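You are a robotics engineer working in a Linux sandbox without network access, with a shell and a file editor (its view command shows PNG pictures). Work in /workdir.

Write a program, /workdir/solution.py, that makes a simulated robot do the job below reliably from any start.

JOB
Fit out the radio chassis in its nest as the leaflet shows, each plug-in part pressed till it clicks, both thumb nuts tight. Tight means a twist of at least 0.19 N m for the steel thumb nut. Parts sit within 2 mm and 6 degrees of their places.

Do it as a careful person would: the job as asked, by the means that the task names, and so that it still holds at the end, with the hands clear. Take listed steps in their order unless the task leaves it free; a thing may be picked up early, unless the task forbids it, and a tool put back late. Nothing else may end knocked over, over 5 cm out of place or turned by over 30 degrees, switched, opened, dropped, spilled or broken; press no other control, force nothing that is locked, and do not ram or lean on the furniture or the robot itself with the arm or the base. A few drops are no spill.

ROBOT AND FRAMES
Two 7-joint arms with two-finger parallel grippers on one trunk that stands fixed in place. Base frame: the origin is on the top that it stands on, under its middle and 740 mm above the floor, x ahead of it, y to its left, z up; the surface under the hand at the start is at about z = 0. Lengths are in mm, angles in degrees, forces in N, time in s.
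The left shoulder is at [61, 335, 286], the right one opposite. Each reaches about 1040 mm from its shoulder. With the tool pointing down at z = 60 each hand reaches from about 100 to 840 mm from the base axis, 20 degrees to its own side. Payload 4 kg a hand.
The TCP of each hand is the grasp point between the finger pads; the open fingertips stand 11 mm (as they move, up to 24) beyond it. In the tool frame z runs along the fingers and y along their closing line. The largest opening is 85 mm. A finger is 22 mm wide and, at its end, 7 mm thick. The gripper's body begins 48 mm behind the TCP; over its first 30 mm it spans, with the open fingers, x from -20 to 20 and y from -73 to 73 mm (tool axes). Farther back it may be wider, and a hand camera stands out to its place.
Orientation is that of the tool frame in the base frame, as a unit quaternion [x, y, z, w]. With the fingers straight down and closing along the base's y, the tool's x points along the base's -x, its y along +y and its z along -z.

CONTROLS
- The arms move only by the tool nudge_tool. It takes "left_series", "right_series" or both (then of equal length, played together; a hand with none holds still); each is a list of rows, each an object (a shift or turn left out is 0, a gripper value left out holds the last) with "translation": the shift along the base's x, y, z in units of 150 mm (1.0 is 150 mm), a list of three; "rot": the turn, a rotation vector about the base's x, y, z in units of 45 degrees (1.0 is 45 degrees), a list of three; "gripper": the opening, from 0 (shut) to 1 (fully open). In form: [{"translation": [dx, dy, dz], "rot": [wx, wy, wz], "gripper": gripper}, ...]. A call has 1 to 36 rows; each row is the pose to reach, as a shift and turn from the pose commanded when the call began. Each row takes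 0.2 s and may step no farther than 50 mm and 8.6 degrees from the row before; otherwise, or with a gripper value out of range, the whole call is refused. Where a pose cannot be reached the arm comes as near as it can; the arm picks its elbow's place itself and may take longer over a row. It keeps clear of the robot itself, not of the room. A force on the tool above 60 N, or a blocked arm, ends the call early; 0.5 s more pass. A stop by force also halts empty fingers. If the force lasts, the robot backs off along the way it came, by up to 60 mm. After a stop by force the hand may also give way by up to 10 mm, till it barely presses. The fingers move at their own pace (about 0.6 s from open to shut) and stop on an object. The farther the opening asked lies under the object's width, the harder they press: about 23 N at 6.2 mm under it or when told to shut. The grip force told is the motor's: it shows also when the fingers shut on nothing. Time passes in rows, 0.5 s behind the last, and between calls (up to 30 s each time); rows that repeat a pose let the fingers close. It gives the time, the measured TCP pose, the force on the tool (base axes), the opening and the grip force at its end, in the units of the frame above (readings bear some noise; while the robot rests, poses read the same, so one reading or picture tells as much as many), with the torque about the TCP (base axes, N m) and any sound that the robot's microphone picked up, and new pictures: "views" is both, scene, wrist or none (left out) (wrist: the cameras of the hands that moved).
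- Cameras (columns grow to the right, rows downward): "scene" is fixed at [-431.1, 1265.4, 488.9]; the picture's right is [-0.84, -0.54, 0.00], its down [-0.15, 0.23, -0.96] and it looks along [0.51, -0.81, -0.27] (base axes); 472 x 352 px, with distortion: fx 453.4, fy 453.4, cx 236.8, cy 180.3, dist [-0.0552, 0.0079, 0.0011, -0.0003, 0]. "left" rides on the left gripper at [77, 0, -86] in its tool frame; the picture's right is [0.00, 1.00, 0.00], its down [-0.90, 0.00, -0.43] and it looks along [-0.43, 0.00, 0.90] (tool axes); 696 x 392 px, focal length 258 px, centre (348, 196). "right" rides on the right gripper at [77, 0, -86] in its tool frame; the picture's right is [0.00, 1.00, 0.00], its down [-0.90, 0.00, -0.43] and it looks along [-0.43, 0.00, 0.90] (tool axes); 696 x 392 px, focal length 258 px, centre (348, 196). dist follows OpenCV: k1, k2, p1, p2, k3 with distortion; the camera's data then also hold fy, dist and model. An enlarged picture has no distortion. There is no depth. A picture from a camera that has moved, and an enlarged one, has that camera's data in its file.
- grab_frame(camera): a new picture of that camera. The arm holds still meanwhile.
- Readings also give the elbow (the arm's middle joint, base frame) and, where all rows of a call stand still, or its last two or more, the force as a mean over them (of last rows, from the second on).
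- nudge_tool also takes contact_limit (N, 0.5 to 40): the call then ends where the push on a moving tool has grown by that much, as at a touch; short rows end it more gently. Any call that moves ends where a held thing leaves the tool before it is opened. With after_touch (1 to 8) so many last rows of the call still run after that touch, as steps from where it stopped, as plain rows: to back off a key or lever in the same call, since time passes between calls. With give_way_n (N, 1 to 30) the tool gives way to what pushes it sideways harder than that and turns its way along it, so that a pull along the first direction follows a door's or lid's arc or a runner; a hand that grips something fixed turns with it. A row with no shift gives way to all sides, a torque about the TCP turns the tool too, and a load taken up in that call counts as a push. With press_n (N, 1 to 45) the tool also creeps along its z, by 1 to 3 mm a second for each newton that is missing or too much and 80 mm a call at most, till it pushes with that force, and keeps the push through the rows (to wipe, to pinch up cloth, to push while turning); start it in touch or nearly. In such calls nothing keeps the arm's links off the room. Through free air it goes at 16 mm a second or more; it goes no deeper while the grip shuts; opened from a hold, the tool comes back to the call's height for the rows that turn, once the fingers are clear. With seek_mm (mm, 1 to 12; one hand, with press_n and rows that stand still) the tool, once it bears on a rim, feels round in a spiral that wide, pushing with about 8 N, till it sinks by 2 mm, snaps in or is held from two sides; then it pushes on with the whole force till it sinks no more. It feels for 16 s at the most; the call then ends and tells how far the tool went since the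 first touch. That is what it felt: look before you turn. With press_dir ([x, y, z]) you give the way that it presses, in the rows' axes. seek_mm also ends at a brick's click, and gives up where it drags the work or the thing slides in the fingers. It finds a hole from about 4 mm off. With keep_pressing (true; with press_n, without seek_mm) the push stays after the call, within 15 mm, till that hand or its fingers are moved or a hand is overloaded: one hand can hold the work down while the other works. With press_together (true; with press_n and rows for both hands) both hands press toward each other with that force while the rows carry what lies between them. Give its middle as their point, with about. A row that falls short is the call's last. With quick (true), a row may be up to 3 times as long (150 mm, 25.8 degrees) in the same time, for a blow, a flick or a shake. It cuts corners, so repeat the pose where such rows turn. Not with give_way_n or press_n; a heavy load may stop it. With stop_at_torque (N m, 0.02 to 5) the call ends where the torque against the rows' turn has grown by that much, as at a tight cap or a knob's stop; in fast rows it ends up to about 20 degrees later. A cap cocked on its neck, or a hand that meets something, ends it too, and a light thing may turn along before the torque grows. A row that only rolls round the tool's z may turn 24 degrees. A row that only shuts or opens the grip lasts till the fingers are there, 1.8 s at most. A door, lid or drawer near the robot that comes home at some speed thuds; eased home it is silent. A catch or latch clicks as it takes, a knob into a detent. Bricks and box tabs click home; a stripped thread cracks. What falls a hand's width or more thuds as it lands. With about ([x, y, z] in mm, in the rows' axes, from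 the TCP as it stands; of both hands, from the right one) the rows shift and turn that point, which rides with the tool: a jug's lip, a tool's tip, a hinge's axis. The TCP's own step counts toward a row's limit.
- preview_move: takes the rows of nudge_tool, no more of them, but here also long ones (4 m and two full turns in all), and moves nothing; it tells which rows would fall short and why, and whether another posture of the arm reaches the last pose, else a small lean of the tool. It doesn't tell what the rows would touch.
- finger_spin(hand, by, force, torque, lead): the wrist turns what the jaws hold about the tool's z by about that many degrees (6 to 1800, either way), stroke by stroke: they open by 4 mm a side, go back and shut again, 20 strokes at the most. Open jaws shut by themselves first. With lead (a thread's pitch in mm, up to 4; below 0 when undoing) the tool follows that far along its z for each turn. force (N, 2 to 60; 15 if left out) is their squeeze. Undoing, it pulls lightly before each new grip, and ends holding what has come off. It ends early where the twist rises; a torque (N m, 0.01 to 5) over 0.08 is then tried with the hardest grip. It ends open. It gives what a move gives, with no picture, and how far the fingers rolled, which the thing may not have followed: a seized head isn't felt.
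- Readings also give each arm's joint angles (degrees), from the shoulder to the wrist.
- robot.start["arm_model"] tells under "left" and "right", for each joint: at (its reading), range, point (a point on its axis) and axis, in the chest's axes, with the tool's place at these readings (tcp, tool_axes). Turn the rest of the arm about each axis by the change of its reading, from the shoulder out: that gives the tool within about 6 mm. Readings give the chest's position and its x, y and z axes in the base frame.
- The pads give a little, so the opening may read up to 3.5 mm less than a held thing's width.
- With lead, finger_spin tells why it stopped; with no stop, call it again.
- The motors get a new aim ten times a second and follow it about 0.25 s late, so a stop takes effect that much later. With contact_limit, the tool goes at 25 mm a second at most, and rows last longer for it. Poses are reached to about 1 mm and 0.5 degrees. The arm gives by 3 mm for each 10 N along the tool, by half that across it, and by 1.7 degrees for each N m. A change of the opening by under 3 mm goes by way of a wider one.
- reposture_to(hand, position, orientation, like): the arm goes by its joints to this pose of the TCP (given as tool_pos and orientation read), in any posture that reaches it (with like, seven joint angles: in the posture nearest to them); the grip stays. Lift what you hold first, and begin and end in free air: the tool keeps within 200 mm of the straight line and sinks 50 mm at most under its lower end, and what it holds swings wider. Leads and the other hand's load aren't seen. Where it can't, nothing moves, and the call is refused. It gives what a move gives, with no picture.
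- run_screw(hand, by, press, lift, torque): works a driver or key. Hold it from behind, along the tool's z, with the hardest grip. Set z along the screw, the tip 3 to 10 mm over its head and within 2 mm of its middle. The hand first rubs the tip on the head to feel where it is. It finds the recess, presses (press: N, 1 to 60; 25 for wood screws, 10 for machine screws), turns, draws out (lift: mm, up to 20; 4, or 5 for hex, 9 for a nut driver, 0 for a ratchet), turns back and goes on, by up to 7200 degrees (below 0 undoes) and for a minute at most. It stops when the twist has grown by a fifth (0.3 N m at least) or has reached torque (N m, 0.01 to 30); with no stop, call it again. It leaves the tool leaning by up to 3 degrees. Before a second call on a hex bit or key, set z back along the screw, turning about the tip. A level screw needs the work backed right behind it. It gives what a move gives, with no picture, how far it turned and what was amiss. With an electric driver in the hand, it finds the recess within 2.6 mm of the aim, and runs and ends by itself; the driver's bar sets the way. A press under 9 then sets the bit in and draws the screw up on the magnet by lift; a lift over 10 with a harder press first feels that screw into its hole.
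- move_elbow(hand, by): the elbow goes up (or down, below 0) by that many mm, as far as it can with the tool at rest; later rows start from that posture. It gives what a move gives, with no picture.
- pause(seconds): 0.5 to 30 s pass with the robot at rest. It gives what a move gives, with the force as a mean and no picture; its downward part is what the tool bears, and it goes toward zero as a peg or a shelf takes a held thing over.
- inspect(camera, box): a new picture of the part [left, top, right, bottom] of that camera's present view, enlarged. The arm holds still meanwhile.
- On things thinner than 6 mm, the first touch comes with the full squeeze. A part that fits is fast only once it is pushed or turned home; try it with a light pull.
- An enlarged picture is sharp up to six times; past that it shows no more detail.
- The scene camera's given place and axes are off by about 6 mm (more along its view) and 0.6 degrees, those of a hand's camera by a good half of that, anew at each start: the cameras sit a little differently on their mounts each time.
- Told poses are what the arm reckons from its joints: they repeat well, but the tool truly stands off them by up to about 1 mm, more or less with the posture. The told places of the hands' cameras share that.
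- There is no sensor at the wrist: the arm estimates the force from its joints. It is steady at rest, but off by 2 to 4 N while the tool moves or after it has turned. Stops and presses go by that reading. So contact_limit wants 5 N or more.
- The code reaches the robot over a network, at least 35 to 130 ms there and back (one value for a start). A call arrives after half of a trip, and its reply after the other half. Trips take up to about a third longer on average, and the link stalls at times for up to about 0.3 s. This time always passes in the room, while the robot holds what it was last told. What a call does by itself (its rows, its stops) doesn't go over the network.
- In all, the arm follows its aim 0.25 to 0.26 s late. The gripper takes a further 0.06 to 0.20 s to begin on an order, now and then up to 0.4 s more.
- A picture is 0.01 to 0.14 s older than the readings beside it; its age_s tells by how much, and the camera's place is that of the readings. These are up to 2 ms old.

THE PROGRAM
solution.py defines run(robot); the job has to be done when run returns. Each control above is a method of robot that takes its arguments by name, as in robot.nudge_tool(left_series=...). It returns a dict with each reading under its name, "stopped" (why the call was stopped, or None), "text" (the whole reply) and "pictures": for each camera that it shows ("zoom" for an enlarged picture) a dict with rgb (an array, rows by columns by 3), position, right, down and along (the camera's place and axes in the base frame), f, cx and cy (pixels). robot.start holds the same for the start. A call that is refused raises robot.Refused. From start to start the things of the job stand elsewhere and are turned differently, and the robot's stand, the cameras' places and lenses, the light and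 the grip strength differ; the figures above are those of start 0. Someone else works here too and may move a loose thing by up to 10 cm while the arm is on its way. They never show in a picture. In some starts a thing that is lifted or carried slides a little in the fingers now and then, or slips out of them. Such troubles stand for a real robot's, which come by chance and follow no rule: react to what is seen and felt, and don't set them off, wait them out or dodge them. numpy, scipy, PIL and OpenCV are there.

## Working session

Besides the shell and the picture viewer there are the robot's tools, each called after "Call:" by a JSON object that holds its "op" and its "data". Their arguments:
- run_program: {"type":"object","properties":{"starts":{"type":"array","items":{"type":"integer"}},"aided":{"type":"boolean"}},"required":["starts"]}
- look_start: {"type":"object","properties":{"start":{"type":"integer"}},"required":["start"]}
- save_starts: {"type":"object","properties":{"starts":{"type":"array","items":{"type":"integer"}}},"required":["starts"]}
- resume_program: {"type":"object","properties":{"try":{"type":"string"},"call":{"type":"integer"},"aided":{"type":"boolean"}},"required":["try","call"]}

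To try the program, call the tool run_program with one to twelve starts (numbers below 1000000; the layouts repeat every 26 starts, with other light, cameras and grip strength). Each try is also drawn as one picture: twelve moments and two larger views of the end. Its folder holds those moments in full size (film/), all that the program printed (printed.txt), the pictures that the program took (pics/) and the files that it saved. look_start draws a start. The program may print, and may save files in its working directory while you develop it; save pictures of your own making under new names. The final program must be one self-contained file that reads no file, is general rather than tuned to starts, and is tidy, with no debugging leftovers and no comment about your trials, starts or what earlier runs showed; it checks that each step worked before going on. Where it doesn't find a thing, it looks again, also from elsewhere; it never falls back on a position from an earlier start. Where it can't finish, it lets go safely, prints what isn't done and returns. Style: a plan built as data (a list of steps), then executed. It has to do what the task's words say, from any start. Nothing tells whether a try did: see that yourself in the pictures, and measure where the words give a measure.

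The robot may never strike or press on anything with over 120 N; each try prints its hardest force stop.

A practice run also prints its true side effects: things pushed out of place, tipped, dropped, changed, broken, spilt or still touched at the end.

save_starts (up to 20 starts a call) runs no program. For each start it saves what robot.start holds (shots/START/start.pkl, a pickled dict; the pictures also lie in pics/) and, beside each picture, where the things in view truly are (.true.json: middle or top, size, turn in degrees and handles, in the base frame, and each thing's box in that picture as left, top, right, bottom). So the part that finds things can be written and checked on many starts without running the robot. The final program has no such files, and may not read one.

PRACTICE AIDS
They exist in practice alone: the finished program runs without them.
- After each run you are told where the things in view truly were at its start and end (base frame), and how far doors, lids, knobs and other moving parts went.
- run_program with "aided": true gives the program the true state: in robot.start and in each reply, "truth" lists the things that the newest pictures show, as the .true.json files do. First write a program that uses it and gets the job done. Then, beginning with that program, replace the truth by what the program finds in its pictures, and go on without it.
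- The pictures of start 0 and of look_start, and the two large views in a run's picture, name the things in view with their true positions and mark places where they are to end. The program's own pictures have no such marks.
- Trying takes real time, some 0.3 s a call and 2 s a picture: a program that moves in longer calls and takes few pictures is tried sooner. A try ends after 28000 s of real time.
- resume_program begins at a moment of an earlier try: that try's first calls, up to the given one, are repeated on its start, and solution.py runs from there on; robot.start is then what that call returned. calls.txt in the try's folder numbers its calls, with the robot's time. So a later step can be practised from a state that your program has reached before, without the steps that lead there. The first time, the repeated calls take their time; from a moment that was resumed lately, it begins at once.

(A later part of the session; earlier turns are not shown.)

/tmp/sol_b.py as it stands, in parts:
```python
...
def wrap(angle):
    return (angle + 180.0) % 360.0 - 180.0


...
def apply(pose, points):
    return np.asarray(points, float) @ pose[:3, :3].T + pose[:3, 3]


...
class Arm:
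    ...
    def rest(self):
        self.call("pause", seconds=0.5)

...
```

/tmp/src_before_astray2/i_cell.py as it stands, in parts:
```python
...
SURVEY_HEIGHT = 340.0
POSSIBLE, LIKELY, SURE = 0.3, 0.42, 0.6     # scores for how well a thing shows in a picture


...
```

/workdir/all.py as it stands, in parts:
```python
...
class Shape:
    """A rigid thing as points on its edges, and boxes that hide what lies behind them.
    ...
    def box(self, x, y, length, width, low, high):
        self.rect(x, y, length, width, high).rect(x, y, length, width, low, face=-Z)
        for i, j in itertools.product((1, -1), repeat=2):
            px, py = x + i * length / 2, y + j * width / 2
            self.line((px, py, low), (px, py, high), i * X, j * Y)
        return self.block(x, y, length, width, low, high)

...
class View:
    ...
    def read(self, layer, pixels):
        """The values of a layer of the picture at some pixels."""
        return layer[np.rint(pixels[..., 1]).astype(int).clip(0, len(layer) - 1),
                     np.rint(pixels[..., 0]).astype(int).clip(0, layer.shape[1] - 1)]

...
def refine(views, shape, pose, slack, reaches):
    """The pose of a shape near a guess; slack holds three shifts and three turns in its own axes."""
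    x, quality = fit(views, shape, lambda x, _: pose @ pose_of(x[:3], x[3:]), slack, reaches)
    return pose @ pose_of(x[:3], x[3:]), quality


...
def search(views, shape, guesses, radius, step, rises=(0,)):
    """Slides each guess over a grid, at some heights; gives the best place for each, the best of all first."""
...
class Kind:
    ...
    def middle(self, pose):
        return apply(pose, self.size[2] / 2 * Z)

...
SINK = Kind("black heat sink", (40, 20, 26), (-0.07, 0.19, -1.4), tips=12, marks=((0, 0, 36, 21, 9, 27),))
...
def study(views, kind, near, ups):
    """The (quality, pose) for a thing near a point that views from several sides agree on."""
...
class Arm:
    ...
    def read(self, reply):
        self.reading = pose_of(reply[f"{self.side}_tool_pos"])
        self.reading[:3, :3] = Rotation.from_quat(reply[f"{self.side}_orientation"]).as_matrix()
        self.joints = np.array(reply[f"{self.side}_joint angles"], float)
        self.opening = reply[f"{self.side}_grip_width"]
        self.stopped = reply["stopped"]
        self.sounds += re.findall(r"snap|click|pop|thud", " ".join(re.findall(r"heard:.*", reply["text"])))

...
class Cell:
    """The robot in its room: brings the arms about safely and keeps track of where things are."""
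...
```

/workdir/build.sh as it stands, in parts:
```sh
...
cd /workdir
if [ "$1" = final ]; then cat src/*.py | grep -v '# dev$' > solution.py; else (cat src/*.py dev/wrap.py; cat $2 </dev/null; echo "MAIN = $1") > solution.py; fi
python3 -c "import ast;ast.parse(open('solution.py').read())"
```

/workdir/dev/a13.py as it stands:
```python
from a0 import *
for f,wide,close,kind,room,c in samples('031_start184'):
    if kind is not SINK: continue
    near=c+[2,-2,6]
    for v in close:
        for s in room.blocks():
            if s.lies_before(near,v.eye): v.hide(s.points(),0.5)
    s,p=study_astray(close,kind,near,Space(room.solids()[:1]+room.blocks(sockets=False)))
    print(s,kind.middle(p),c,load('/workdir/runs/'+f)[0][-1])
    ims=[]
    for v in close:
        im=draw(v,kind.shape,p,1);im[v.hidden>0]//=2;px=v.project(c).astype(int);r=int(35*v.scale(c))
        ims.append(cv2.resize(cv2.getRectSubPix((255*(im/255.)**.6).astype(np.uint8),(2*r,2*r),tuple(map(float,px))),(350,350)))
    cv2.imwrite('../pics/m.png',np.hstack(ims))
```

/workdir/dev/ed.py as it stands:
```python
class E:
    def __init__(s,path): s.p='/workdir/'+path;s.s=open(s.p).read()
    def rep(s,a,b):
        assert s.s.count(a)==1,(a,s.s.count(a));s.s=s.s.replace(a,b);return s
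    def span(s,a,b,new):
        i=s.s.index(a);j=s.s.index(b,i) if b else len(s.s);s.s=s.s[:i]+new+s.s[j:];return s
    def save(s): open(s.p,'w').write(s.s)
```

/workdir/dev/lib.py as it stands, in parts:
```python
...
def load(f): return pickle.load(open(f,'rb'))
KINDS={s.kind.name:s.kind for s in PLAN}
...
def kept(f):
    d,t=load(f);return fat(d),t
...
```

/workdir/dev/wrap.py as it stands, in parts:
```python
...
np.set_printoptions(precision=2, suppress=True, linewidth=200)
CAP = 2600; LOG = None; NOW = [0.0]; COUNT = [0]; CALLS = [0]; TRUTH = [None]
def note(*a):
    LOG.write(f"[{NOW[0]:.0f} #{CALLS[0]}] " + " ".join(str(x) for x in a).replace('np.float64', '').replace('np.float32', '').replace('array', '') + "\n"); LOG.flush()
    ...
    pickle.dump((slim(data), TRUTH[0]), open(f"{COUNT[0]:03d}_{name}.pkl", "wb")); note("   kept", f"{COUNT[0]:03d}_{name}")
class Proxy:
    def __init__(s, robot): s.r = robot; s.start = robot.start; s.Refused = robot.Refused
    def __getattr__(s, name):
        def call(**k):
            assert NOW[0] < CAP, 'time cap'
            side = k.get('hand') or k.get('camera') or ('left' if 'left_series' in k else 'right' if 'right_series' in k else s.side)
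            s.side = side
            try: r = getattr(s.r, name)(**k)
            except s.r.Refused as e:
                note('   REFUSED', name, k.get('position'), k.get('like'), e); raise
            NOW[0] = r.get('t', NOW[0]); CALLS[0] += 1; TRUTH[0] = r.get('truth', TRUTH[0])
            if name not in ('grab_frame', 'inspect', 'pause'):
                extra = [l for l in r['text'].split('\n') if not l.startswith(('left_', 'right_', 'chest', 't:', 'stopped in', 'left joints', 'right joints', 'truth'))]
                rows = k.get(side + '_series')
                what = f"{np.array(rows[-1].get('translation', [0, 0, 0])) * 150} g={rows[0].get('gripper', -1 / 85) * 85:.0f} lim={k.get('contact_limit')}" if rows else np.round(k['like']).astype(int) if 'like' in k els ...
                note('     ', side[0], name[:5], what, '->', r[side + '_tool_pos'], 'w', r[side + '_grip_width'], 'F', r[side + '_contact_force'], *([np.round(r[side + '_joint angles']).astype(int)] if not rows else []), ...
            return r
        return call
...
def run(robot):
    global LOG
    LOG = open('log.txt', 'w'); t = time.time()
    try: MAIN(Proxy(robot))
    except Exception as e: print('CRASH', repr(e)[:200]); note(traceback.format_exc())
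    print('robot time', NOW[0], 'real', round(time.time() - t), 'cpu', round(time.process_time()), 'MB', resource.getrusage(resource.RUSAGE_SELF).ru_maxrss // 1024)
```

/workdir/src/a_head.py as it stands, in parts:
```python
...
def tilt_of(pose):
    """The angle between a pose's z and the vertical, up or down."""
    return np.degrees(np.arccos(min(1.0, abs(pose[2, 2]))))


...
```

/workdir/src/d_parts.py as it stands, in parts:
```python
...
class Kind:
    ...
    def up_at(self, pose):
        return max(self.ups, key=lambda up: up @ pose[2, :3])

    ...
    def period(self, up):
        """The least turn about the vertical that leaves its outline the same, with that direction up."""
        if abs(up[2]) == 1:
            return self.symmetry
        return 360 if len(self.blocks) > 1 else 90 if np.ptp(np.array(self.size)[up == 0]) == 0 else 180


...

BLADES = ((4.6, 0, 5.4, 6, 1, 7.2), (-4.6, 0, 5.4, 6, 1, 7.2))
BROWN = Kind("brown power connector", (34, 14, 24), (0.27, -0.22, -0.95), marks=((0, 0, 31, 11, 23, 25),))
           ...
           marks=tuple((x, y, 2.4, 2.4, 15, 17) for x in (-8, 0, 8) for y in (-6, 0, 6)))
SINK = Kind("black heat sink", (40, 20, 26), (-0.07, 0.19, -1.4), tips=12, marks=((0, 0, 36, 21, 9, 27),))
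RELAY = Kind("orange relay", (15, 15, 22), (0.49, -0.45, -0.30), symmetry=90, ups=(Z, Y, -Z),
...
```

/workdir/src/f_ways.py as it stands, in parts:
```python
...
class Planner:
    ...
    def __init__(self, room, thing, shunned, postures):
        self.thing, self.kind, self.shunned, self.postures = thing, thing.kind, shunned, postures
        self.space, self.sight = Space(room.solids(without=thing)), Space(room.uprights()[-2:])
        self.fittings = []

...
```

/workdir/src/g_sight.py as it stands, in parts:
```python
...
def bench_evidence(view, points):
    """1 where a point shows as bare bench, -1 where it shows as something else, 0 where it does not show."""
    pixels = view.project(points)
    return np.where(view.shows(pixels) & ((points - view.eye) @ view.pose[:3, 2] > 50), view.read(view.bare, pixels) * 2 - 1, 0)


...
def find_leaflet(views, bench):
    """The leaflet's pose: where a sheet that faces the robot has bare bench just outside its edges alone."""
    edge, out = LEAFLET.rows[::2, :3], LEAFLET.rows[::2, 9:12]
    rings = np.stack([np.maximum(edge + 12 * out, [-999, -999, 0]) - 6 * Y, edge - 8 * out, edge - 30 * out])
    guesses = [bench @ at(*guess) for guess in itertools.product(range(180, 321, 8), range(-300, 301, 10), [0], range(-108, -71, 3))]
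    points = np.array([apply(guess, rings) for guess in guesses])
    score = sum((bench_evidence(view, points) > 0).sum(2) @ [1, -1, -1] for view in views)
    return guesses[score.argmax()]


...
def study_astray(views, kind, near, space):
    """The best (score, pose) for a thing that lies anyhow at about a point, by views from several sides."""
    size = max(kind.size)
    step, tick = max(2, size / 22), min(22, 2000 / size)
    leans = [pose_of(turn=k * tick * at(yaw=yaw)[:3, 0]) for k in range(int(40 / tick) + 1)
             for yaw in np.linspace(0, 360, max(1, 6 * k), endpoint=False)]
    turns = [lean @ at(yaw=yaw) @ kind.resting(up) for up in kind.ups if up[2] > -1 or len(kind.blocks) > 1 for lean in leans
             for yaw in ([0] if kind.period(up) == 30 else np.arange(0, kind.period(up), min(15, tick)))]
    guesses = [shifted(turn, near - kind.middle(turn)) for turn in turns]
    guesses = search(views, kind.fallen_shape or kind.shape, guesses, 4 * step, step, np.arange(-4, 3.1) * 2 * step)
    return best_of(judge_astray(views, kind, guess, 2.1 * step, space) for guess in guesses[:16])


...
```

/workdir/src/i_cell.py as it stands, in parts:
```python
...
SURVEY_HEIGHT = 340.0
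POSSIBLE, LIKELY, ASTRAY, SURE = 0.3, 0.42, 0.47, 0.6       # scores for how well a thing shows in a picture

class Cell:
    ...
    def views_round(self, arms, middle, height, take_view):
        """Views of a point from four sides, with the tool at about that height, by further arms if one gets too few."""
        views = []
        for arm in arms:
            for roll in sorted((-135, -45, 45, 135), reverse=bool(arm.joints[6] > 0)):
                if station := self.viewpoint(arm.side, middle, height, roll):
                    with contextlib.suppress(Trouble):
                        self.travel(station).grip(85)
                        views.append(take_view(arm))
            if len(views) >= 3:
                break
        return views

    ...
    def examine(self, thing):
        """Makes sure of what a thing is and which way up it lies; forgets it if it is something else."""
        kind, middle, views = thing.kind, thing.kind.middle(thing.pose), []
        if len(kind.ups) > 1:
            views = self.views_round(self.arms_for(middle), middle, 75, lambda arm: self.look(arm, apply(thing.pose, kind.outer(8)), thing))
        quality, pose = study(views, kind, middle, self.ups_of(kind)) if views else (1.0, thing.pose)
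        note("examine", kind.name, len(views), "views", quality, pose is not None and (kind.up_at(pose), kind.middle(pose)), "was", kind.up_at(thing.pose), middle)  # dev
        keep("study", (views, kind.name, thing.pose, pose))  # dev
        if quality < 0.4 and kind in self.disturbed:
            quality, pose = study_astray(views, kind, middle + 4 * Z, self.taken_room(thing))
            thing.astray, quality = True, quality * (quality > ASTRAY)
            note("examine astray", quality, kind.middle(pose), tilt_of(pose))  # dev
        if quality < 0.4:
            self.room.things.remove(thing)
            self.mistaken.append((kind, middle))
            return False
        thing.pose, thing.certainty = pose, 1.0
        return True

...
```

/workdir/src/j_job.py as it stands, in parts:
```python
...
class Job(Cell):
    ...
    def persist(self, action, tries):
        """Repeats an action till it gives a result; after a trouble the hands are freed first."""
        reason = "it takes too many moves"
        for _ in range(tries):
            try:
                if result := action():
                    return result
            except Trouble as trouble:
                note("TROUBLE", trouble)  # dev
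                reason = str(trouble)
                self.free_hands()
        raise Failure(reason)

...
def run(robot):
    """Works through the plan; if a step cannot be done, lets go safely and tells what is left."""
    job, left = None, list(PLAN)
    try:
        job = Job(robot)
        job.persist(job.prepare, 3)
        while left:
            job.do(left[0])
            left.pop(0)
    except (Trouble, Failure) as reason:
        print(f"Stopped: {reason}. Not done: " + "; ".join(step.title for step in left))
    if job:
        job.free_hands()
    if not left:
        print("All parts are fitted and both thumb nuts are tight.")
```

View /workdir/pics/m.png

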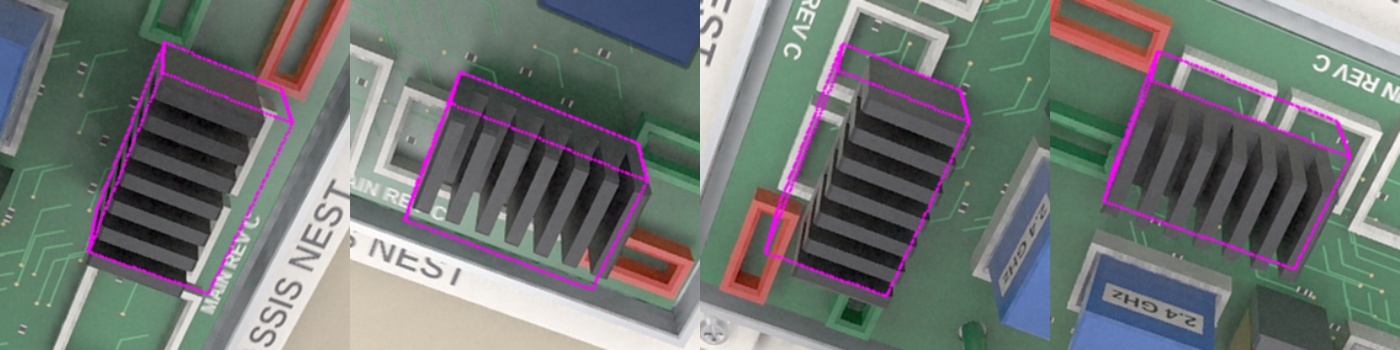

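```bash
cd /workdir/dev; cat > a14.py <<'EOF'
from lib import *
from scipy.optimize import minimize
def sink(t,L,W,hb):
    s=Shape(0.7).box(0,0,40,20,0,hb)
    for x in np.linspace(-L/2,L/2,7): s.box(x,0,t,W,hb,26)
    return s
D=[]
for f in sorted(glob.glob('/workdir/runs/03*/*study.pkl')):
    d,tr=load(f)
    if d[1]=='black heat sink' and d[3] is not None:
        (views,name,was,pose),_=kept(f);t=[t for t in tr if t['name']==name]
        if t and np.linalg.norm(SINK.middle(pose)-t[0]['centre'])<3: D.append((f[14:],views,pose))
print(len(D))
def q(p,D):
    sh=sink(*p);return [refine(v,sh,pose,(.5,.5,.5,.2,.2,.5),(.8,.5,.4))[1] for f,v,pose in D]
if __name__=='__main__':
    print([round(refine(v,SINK.shape,pose,(.5,.5,.5,.2,.2,.5),(.8,.5,.4))[1],2) for f,v,pose in D])
    p=np.array([2.6,36.5,20,8])
    for it in range(2):
        for k,R in enumerate(([2,2.3,2.6,3,3.4],[34,35,36,36.5,37,37.5],[18,19,20],[5,6,7,8,9,10])):
            r=[np.mean(q(np.r_[p[:k],x,p[k+1:]],D[:7])) for x in R];p[k]=R[np.argmax(r)];print(k,np.round(r,3))
    print(p,np.round(q(p,D),2))
EOF
timeout 550 python3 a14.py
```

```text
20
[np.float64(0.55), np.float64(0.5), np.float64(0.54), np.float64(0.66), np.float64(0.5), np.float64(0.61), np.float64(0.59), np.float64(0.57), np.float64(0.58), np.float64(0.52), np.float64(0.5), np.float64(0.52), np.float64(0.57), np.float64(0.6), np.float64(0.58), np.float64(0.52), np.float64(0.48), np.float64(0.55), np.float64(0.59), np.float64(0.5)]
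0 [0.33 0.37 0.47 0.56 0.49]
1 [0.31 0.42 0.64 0.56 0.46 0.37]
2 [0.46 0.52 0.64]
3 [0.6  0.61 0.62 0.64 0.64 0.63]
0 [0.35 0.4  0.53 0.64 0.46]
1 [0.31 0.42 0.64 0.56 0.46 0.37]
2 [0.46 0.52 0.64]
3 [0.6  0.61 0.62 0.64 0.64 0.63]
[ 3. 36. 20.  8.] [0.69 0.56 0.69 0.69 0.53 0.68 0.66 0.69 0.64 0.58 0.58 0.6  0.63 0.68 0.61 0.59 0.54 0.62 0.65 0.55]
```

```bash
cd /workdir; cat > /tmp/e5.py <<'EOF'
import sys; sys.path.insert(0,'/workdir/dev')
from ed import E
E('src/d_parts.py').rep('return 360 if len(self.blocks) > 1 else','return 360 if self.fallen_shape else').rep('''BLADES = (''','''
def finned_shape():
    shape = Shape(0.7).box(0, 0, 40, 20, 0, 8)
    for x in range(-18, 19, 6):
        shape.box(x, 0, 3, 20, 8, 26)
    return shape


BLADES = (''').rep('tips=12, marks=((0, 0, 36, 21, 9, 27),))','tips=12, fallen_shape=finned_shape(), marks=((0, 0, 36, 21, 9, 27),))').save()
E('src/g_sight.py').rep('if up[2] > -1 or len(kind.blocks) > 1 for','if up[2] > -1 or kind.fallen_shape for').save()
EOF
python3 /tmp/e5.py; cd dev; python3 a13.py; cat > a15.py <<'EOF'
from lib import *
def job(f):
    d,tr=load(f)
    if d[1]!='black heat sink': return
    (views,name,was,pose),_=kept(f);t=[t for t in tr if t['name']==name]
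    if not t or not views: return
    t=t[0]
    q,p=study(views,SINK,SINK.middle(was),SINK.ups)
    print(f[14:30],round(q,2),p is not None and (SINK.up_at(p),(SINK.middle(p)-t['centre']).round(1)),t['tilt'],t['centre'][2],flush=True)
from multiprocessing import Pool
with Pool(2) as P: P.map(job,sorted(glob.glob('/workdir/runs/0[23]*/*study.pkl')),1)
EOF
OMP_NUM_THREADS=1 OPENBLAS_NUM_THREADS=1 timeout 550 python3 a15.py | sed 's/array//g;s/[()]//g'
```

```text
0.6117215810802482 [252.95 124.08  42.3 ] [252. 125.  42.] [{'name': 'black heat sink', 'centre': [252.0, 125.0, 42.0], 'size': [40.0, 20.0, 26.0], 'yaw': -90.0, 'tilt': 0, 'foot_top_z': [29.0, 55.0]}]
025_start106/054 0.54 [0., 0., 1.], [-0.6,  0. ,  0. ] 0 13.0
025_start108/095 0.0 False 0 13.0
025_start105/065 0.54 [0., 0., 1.], [-1.1,  0.1,  0. ] 0 13.0
025_start113/065 0.52 [0., 0., 1.], [ 0. ,  1.3, -0. ] 0 13.0
025_start108/103 0.47 [0., 0., 1.], [-0.4,  1.3, -0. ] 0 13.0
025_start129/064 0.52 [0., 0., 1.], [-0.8,  0.5,  0. ] 0 13.0
025_start126/061 0.45 [0., 0., 1.], [ 0.1,  0.2, -0. ] 0 13.0
028_start135/040 0.46 [0., 0., 1.], [-0.4, -0.4, -0. ] 0 13.0
028_start143/040 0.44 [0., 0., 1.], [-0.3,  0.3,  0. ] 0 13.0
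028_start144/057 0.54 [0., 0., 1.], [-0.3, -0.5, -0. ] 0 13.0
028_start147/043 0.57 [0., 0., 1.], [ 0.1,  0.3, -0. ] 0 13.0
028_start148/040 0.43 [0., 0., 1.], [-0.8,  0.6,  0. ] 0 13.0
028_start149/041 0.47 [0., 0., 1.], [-0.2, -0.8,  0. ] 0 13.0
028_start150/038 0.51 [0., 0., 1.], [ 0. , -0.3,  0. ] 0 13.0
028_start155/040 0.45 [0., 0., 1.], [-1.1, -0.3,  0. ] 0 13.0
030_start161/046 0.52 [0., 0., 1.], [-0.6,  1.1,  0. ] 0 13.0
030_start165/047 0.5 [0., 0., 1.], [0.3, 0.1, 0. ] 0 13.0
030_start164/047 0.47 [0., 0., 1.], [ 1.8, -0.5, -0. ] 0 13.0
030_start166/059 0.57 [0., 0., 1.], [-0.3, -0.2,  0. ] 0 13.0
030_start170/052 0.44 [0., 0., 1.], [0.2, 0.4, 0. ] 0 13.0
030_start176/060 0.5 [0., 0., 1.], [ 1.4, -0.1,  0. ] 0 13.0
030_start177/047 0.53 [0., 0., 1.], [-0.2,  0.4,  0. ] 0 13.0
030_start181/044 0.47 [0., 0., 1.], [-0.6,  0. ,  0. ] 0 13.0
031_start184/043 0.57 [0., 0., 1.], [ 1.4, -0.6,  0. ] 0 13.0
031_start186/050 0.44 [0., 0., 1.], [-1.3,  1.3, -0. ] 0 13.0
031_start187/051 0.43 [0., 0., 1.], [-0.8, -0.7,  0. ] 0 13.0
031_start188/057 0.46 [0., 0., 1.], [-0.7,  0.7, -0. ] 0 13.0
031_start190/056 0.51 [0., 0., 1.], [1. , 0.2, 0. ] 0 13.0
032_start194/117 0.56 [0., 0., 1.], [ 0.6, -0. , -0. ] 0 13.0
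032_start195/116 0.54 [0., 0., 1.], [ 0.8, -1. , -0. ] 0 13.0
032_start197/176 0.59 [0., 1., 0.], [0. , 1.1, 0. ] 90 10.0
032_start198/140 0.45 [0., 0., 1.], [-0.6,  0.1, -0. ] 0 13.0
032_start199/051 0.52 [0., 0., 1.], [ 0. , -0.8,  0. ] 0 13.0
032_start200/195 0.55 [0., 0., 1.], [ 0.1, -0.8,  0. ] 0 13.0
032_start201/061 0.42 [0., 0., 1.], [-0.1,  1. ,  0. ] 0 13.0
```

```bash
cd /workdir/dev; cat > a16.py <<'EOF'
from lib import *
for lg in sorted(glob.glob('/workdir/runs/03*/log.txt')+glob.glob('/workdir/runs/028*/log.txt')):
    L=open(lg).read().split('\n')
    for a,b in zip(L,L[1:]):
        m=re.search(r'examine (.*) (\d) views ([\d.]+)',a)
        if m and float(m.group(3))<0.45:
            d,tr=load(os.path.dirname(lg)+'/'+b.split()[-1]+'.pkl');kind=KINDS[d[1]]
            t=min([t for t in tr if t['name']==d[1]],key=lambda t:np.linalg.norm(kind.middle(d[2])-t['centre']),default=None)
            print(lg[14:26],d[1][:12],m.group(2),m.group(3)[:4],t and d[3] is not None and ((kind.middle(d[3])-t['centre']).round(),t.get('tilt'),round(tilt_of(d[3]))))
EOF
python3 a16.py | sort -k5 | sed 's/array//g;s/[()]//g'
```

```text
032_start200 white spacer 4 0.19 [-40., 200., -31.], 0, 90
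028_start142 white spacer 4 0.20 [-39., 101., -31.], 0, 90
032_start198 grey speaker 4 0.22 [ 290., -320.,  -29.], 0, 0
031_start190 grey speaker 4 0.24 [-178., -530.,   -0.], 0, 0
032_start197 gold shield  4 0.25 [ 1.,  0., -3.], 16, 0
032_start197 gold shield  4 0.25 [ 1., -0., -3.], 16, 0
032_start194 grey speaker 4 0.27 [  -4., -419.,  -21.], 106, 0
032_start195 brown power  4 0.27 [-1., -0., -7.], 90, 90
032_start200 brown power  4 0.39 [-0.,  1.,  0.], 0, 0
030_start170 silver tuner 4 0.40 [ 0., -0., -0.], 0, 0
030_start177 brown power  4 0.43 [-0.,  1.,  0.], 0, 0
031_start187 silver tuner 4 0.43 [-1., -0.,  0.], 0, 0
032_start200 brown power  4 0.44 [0., 1., 0.], 0, 0
032_start201 black heat s 4 0.42 [-0.,  1.,  0.], 0, 0
031_start187 black heat s 4 0.42 [-1., -1.,  0.], 0, 0
028_start143 black heat s 4 0.43 [-0.,  0.,  0.], 0, 0
028_start148 black heat s 4 0.43 [-1.,  1.,  0.], 0, 0
031_start186 black heat s 4 0.43 [-1.,  1., -0.], 0, 0
030_start170 black heat s 4 0.43 [0., 0., 0.], 0, 0
028_start155 black heat s 4 0.44 [-1., -0.,  0.], 0, 0
```

```bash
cd /workdir; cat > /tmp/e6.py <<'EOF'
import sys; sys.path.insert(0,'/workdir/dev')
from ed import E
c=E('src/i_cell.py')
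c.rep('if quality < 0.4 and kind in self.disturbed:','if quality < AGREED and kind in self.disturbed:').rep('        if quality < 0.4:\n','        if quality < AGREED:\n')
c.rep('POSSIBLE, LIKELY, ASTRAY, SURE = 0.3, 0.42, 0.47, 0.6       # scores for how well a thing shows in a picture','''POSSIBLE, LIKELY, SURE = 0.3, 0.42, 0.6     # scores for how well a thing shows in a picture
AGREED, ASTRAY = 0.34, 0.47                 # the least scores in views from all round: at rest on the bench, or lying anyhow''').save()
j=E('src/j_job.py')
j.rep('''            except Trouble as trouble:
                note("TROUBLE", trouble)  # dev
''','''            except Failure:
                raise
            except Exception as trouble:
                note("TROUBLE", trouble, "" if isinstance(trouble, Trouble) else "BUG " + traceback.format_exc())  # dev
''').rep('''                with contextlib.suppress(Trouble):
                    arm.rest()''','''                with contextlib.suppress(Exception):
                    arm.rest()''').rep('''    except (Trouble, Failure) as reason:
''','''    except Exception as reason:
        note("END", traceback.format_exc())  # dev
''').save()
E('dev/wrap.py').rep("            assert NOW[0] < CAP, 'time cap'\n","            if NOW[0] > CAP: raise Cap('time cap')\n").rep("class Proxy:","class Cap(BaseException): pass\nclass Proxy:").rep("except Exception as e: print('CRASH'","except (Exception, Cap) as e: print('CRASH'").rep('CAP = 2600','CAP = 3500').save()
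EOF
python3 /tmp/e6.py; ./build.sh plain_run; cp solution.py /tmp/sol_b.py; cd dev; cat bs.sh; (SRC=/tmp/sol_b.py timeout 500 python3 blind.py 030_start160 2>&1 | tail -5 | cut -c1-200)
```

```text
#!/bin/bash
# blind summary
for a in "$@"; do L=/tmp/blind_$a/log.txt; echo "$a legs $(grep -c ' repos' $L) explore $(grep -c EXPLORE $L) trouble $(grep -c -i trouble $L) shifts $(grep -c 'final False' $L) maxz $(grep ' repos' $L | sed 's/.*-> \[//; s/\].*//' | awk -F, '{if($3>m)m=$3}END{print m}') time $(tail -1 $L | cut -d' ' -f1)"; done
== 030_start160
Stopped: 'V' object has no attribute 'compare'. Not done: board onto the studs, red ring over the red pin; brown power connector into its socket; grey speaker connector into its socket; yellow phone c
robot time 66.79836428347062 real 5 cpu 6 MB 537
not in place: ['brown power connector into its socket', 'grey speaker connector into its socket', 'yellow phone connector into its socket', 'silver tuner into its socket', 'blue wireless module into i
```

```bash
cd /workdir/dev; cat blind.py | cut -c1-220 | head -70; cat > a17.py <<'EOF'
from lib import *
import resource
mb=lambda:resource.getrusage(resource.RUSAGE_SELF).ru_maxrss//1024
print('start',mb())
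class R: start=load(sorted(glob.glob('/workdir/shots/*/start.pkl'))[0])
for name in ('find_bench','find_leaflet'):
    def w(*a,_f=globals()[name],_n=name):
        t=time.time();r=_f(*a);print(_n,mb(),time.time()-t);return r
    globals()[name]=w;Cell.__init__.__globals__[name]=w
c=Cell(R);print(mb())
EOF
python3 a17.py
```

```text
"""The mock with true sight, to test planning. blind.py ROOM... ; env FALL=1 lays parts down."""
import sys,os
exec(open('/workdir/dev/mock.py').read().split("if __name__=='__main__'")[0])
M=[None]
def survey(s,kinds,around=None,spread=0):
    for t in M[0].things:
        if not any(getattr(u,'real',None) is t for u in s.room.things) and (t.kind is CHASSIS or s.room.things):
            u=Thing(t.kind,t.pose.copy());u.real=t;s.room.things.append(u)
            if t.kind is CHASSIS: break
    s.room.bench,s.room.leaflet=M[0].B,M[0].L;s.seen_bare[:]=True
    return True
Cell.survey=survey;Cell.examine=lambda s,t:True
def calibrate(s,arm,ch): arm.chassis=ch.pose
Cell.calibrate=calibrate
class V:
    def hide(s,*a): pass
Cell.look=lambda *a,**k:V();Arm.picture=lambda *a:V()
find_again=lambda v,k,p:(1,p);filled=lambda *a:1;refine=lambda v,s,p,*a:(p,1);keep=lambda *a:None
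Job.height_seen=staticmethod(lambda arm,t,g:(t.real.pose-t.pose)[2,3])
def floor(s,th):
    p=(inverse(s.ch)@th.pose)[:3,3]
    for st in PLAN:
        if st.kind is th.kind and np.hypot(*(p-st.place)[:2])<1.2: return st.place[2]+(6.6 if st.kind is NUT else 0)
    return th.pose[2,3]-apply(th.pose,th.kind.hull)[:,2].min()
Mock.floor=floor
nudge=Mock.nudge_tool
def nudge_tool(s,**k):
    h='left' if 'left_series' in k else 'right';r=nudge(s,**k)
    if k[h+'_series'][0].get('gripper')==0:
        T=s.T[h];th=min(s.things[1:],key=lambda t:np.linalg.norm(apply(t.pose,np.r_[t.kind.blocks[-1][:2],np.mean(t.kind.blocks[-1][4:])])-apply(T,15*Z)))
        x,y,l,w,lo,hi=th.kind.blocks[-1];s.w[h]=w if th.kind.round else np.ptp(apply(inverse(T)@th.pose,corners((x-l/2,y-w/2,lo),(x+l/2,y+w/2,hi)))[:,1]);s.held[h]=th,inverse(T)@th.pose;r=s.reply()
    return r
Mock.nudge_tool=nudge_tool
_ex=explore
def explore(n,f):
    t=time.time();r=_ex(n,f);note('EXPLORE',n[0].round(),n[1].round(),r is not None,round(time.time()-t,1));return r
for a in sys.argv[1:]:
    d=f'/tmp/blind_{a}';os.system(f'rm -rf {d}; mkdir -p {d}')
    r=pickle.load(open(glob.glob(f'/workdir/runs/{a}/*room.pkl')[0],'rb'));r=r if len(r)>2 else r[0];m=M[0]=Mock(int(a.split('start')[1])%26,r[2]);m.B,m.L=r[0],r[1]
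    if os.environ.get('FALL'):
        rng=np.random.default_rng(int(os.environ['FALL']))
        for t in m.things[1:]:
            if len(t.kind.ups)>1:
                up=t.kind.ups[rng.integers(1,len(t.kind.ups))];t.pose=at(*t.pose[:2,3],0,rng.uniform(0,360))@t.kind.resting(up)
    CAP=1e9;os.chdir(d);print('==',a);run(m);m.report()
start 82
find_bench 129 0.11648964881896973
find_leaflet 537 2.001709222793579
537
```

```bash
cd /workdir; cat > /tmp/e7.py <<'EOF'
import sys; sys.path.insert(0,'/workdir/dev')
from ed import E
E('src/g_sight.py').rep('''    points = np.array([apply(guess, rings) for guess in guesses])
    score = sum((bench_evidence(view, points) > 0).sum(2) @ [1, -1, -1] for view in views)
    return guesses[score.argmax()]
''','''    batches = (np.array([apply(guess, rings) for guess in batch]) for batch in np.array_split(guesses, 40))
    scores = [sum((bench_evidence(view, points) > 0).sum(2) @ [1, -1, -1] for view in views) for points in batches]
    return guesses[np.concatenate(scores).argmax()]
''').save()
E('dev/blind.py').rep('Cell.calibrate=calibrate','Cell.calibrate=calibrate;Cell.glance=lambda *a:None').save()
EOF
python3 /tmp/e7.py; ./build.sh plain_run; cp solution.py /tmp/sol_b.py; cd dev; python3 a17.py; (SRC=/tmp/sol_b.py timeout 250 python3 blind.py 030_start160 2>&1 | tail -5 | cut -c1-200) & (FALL=1 SRC=/tmp/sol_b.py timeout 500 python3 blind.py 030_start164 2>&1 | tail -5 | cut -c1-200); wait; grep -c BUG /tmp/blind_030_start16[04]/log.txt; rm -rf /workdir/runs/0[01]* /workdir/runs/02[0-4]*; du -sh /workdir/runs
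```

```text
start 82
find_bench 129 0.19189810752868652
find_leaflet 140 1.6022677421569824
140
== 030_start160
All parts are fitted and both thumb nuts are tight.
robot time 1313.090226210079 real 39 cpu 39 MB 440
not in place: []
== 030_start164
All parts are fitted and both thumb nuts are tight.
robot time 2064.26316202449 real 79 cpu 81 MB 456
not in place: []
/tmp/blind_030_start160/log.txt:0
/tmp/blind_030_start164/log.txt:0
5.8G	/workdir/runs
```

```bash
cd /workdir; ls; wc -l src/*.py; cat build.sh; cat dev/wrap.py; ls runs | tail -20; free -m
```

```text
all.py
build.sh
dev
lst.py
lst2.py
pics
runs
shots
solution.py
src
start0
   114 src/a_head.py
   215 src/b_shape.py
    68 src/c_fit.py
   159 src/d_parts.py
   178 src/e_body.py
   333 src/f_ways.py
   294 src/g_sight.py
   166 src/h_arm.py
   385 src/i_cell.py
   317 src/j_job.py
  2229 total
#!/bin/bash
# build.sh final | MAIN
cd /workdir
if [ "$1" = final ]; then cat src/*.py | grep -v '# dev$' > solution.py; else (cat src/*.py dev/wrap.py; cat $2 </dev/null; echo "MAIN = $1") > solution.py; fi
python3 -c "import ast;ast.parse(open('solution.py').read())"


# ---- development wrapper
import resource, pickle, time, traceback
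np.set_printoptions(precision=2, suppress=True, linewidth=200)
CAP = 3500; LOG = None; NOW = [0.0]; COUNT = [0]; CALLS = [0]; TRUTH = [None]
def note(*a):
    LOG.write(f"[{NOW[0]:.0f} #{CALLS[0]}] " + " ".join(str(x) for x in a).replace('np.float64', '').replace('np.float32', '').replace('array', '') + "\n"); LOG.flush()
def slim(x):
    if isinstance(x, View):
        return dict(view=1, jpg=cv2.imencode('.png', x.rgb.astype(np.uint8))[1], told=x.told, pose=x.pose, f=x.f, middle=x.middle, hidden=np.packbits(x.hidden > 0),
                    bench=None if x.tints is None else tint_of(x.soft[0, 0]) - x.tints[0, 0])
    if isinstance(x, np.ndarray) and x.dtype == bool and x.ndim == 2: return dict(bits=np.packbits(x), shape=x.shape)
    if isinstance(x, (list, tuple)): return [slim(y) for y in x]
    return x
def keep(name, data):
    COUNT[0] += 1
    pickle.dump((slim(data), TRUTH[0]), open(f"{COUNT[0]:03d}_{name}.pkl", "wb")); note("   kept", f"{COUNT[0]:03d}_{name}")
class Cap(BaseException): pass
class Proxy:
    def __init__(s, robot): s.r = robot; s.start = robot.start; s.Refused = robot.Refused
    def __getattr__(s, name):
        def call(**k):
            if NOW[0] > CAP: raise Cap('time cap')
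            side = k.get('hand') or k.get('camera') or ('left' if 'left_series' in k else 'right' if 'right_series' in k else s.side)
            s.side = side
            try: r = getattr(s.r, name)(**k)
            except s.r.Refused as e:
                note('   REFUSED', name, k.get('position'), k.get('like'), e); raise
            NOW[0] = r.get('t', NOW[0]); CALLS[0] += 1; TRUTH[0] = r.get('truth', TRUTH[0])
            if name not in ('grab_frame', 'inspect', 'pause'):
                extra = [l for l in r['text'].split('\n') if not l.startswith(('left_', 'right_', 'chest', 't:', 'stopped in', 'left joints', 'right joints', 'truth'))]
                rows = k.get(side + '_series')
                what = f"{np.array(rows[-1].get('translation', [0, 0, 0])) * 150} g={rows[0].get('gripper', -1 / 85) * 85:.0f} lim={k.get('contact_limit')}" if rows else np.round(k['like']).astype(int) if 'like' in k else {a: b for a, b in k.items() if a != 'hand'}
                note('     ', side[0], name[:5], what, '->', r[side + '_tool_pos'], 'w', r[side + '_grip_width'], 'F', r[side + '_contact_force'], *([np.round(r[side + '_joint angles']).astype(int)] if not rows else []), (r['stopped'] or '')[:150], *extra)
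            return r
        return call
plain_run = globals().get('run')
def survey_only(robot):
    cell = Cell(robot)
    cell.survey([CHASSIS], cell.room.bench[:3, 3], 100)
    chassis = cell.room.things[0]
    for arm in sorted(cell.arms.values(), key=lambda arm: np.linalg.norm((arm.pose - chassis.pose)[:2, 3])): cell.calibrate(arm, chassis)
    try: cell.survey([step.kind for step in PLAN])
    finally:
        pickle.dump((cell.room.bench, cell.room.leaflet, [(t.kind.name, t.pose) for t in cell.room.things], cell.cells, cell.seen_bare), open('room.pkl', 'wb'))
        print('found', len(cell.room.things), 'at', NOW[0])
def run(robot):
    global LOG
    LOG = open('log.txt', 'w'); t = time.time()
    try: MAIN(Proxy(robot))
    except (Exception, Cap) as e: print('CRASH', repr(e)[:200]); note(traceback.format_exc())
    print('robot time', NOW[0], 'real', round(time.time() - t), 'cpu', round(time.process_time()), 'MB', resource.getrusage(resource.RUSAGE_SELF).ru_maxrss // 1024)
031_start182
031_start183
031_start184
031_start185
031_start186
031_start187
031_start188
031_start189
031_start190
031_start191
031_start192
031_start193
032_start194
032_start195
032_start196
032_start197
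032_start198
032_start199
032_start200
032_start201
               total        used        free      shared  buff/cache   available
Mem:            3987         289        3771          13         100        3697
Swap:              0           0           0
```

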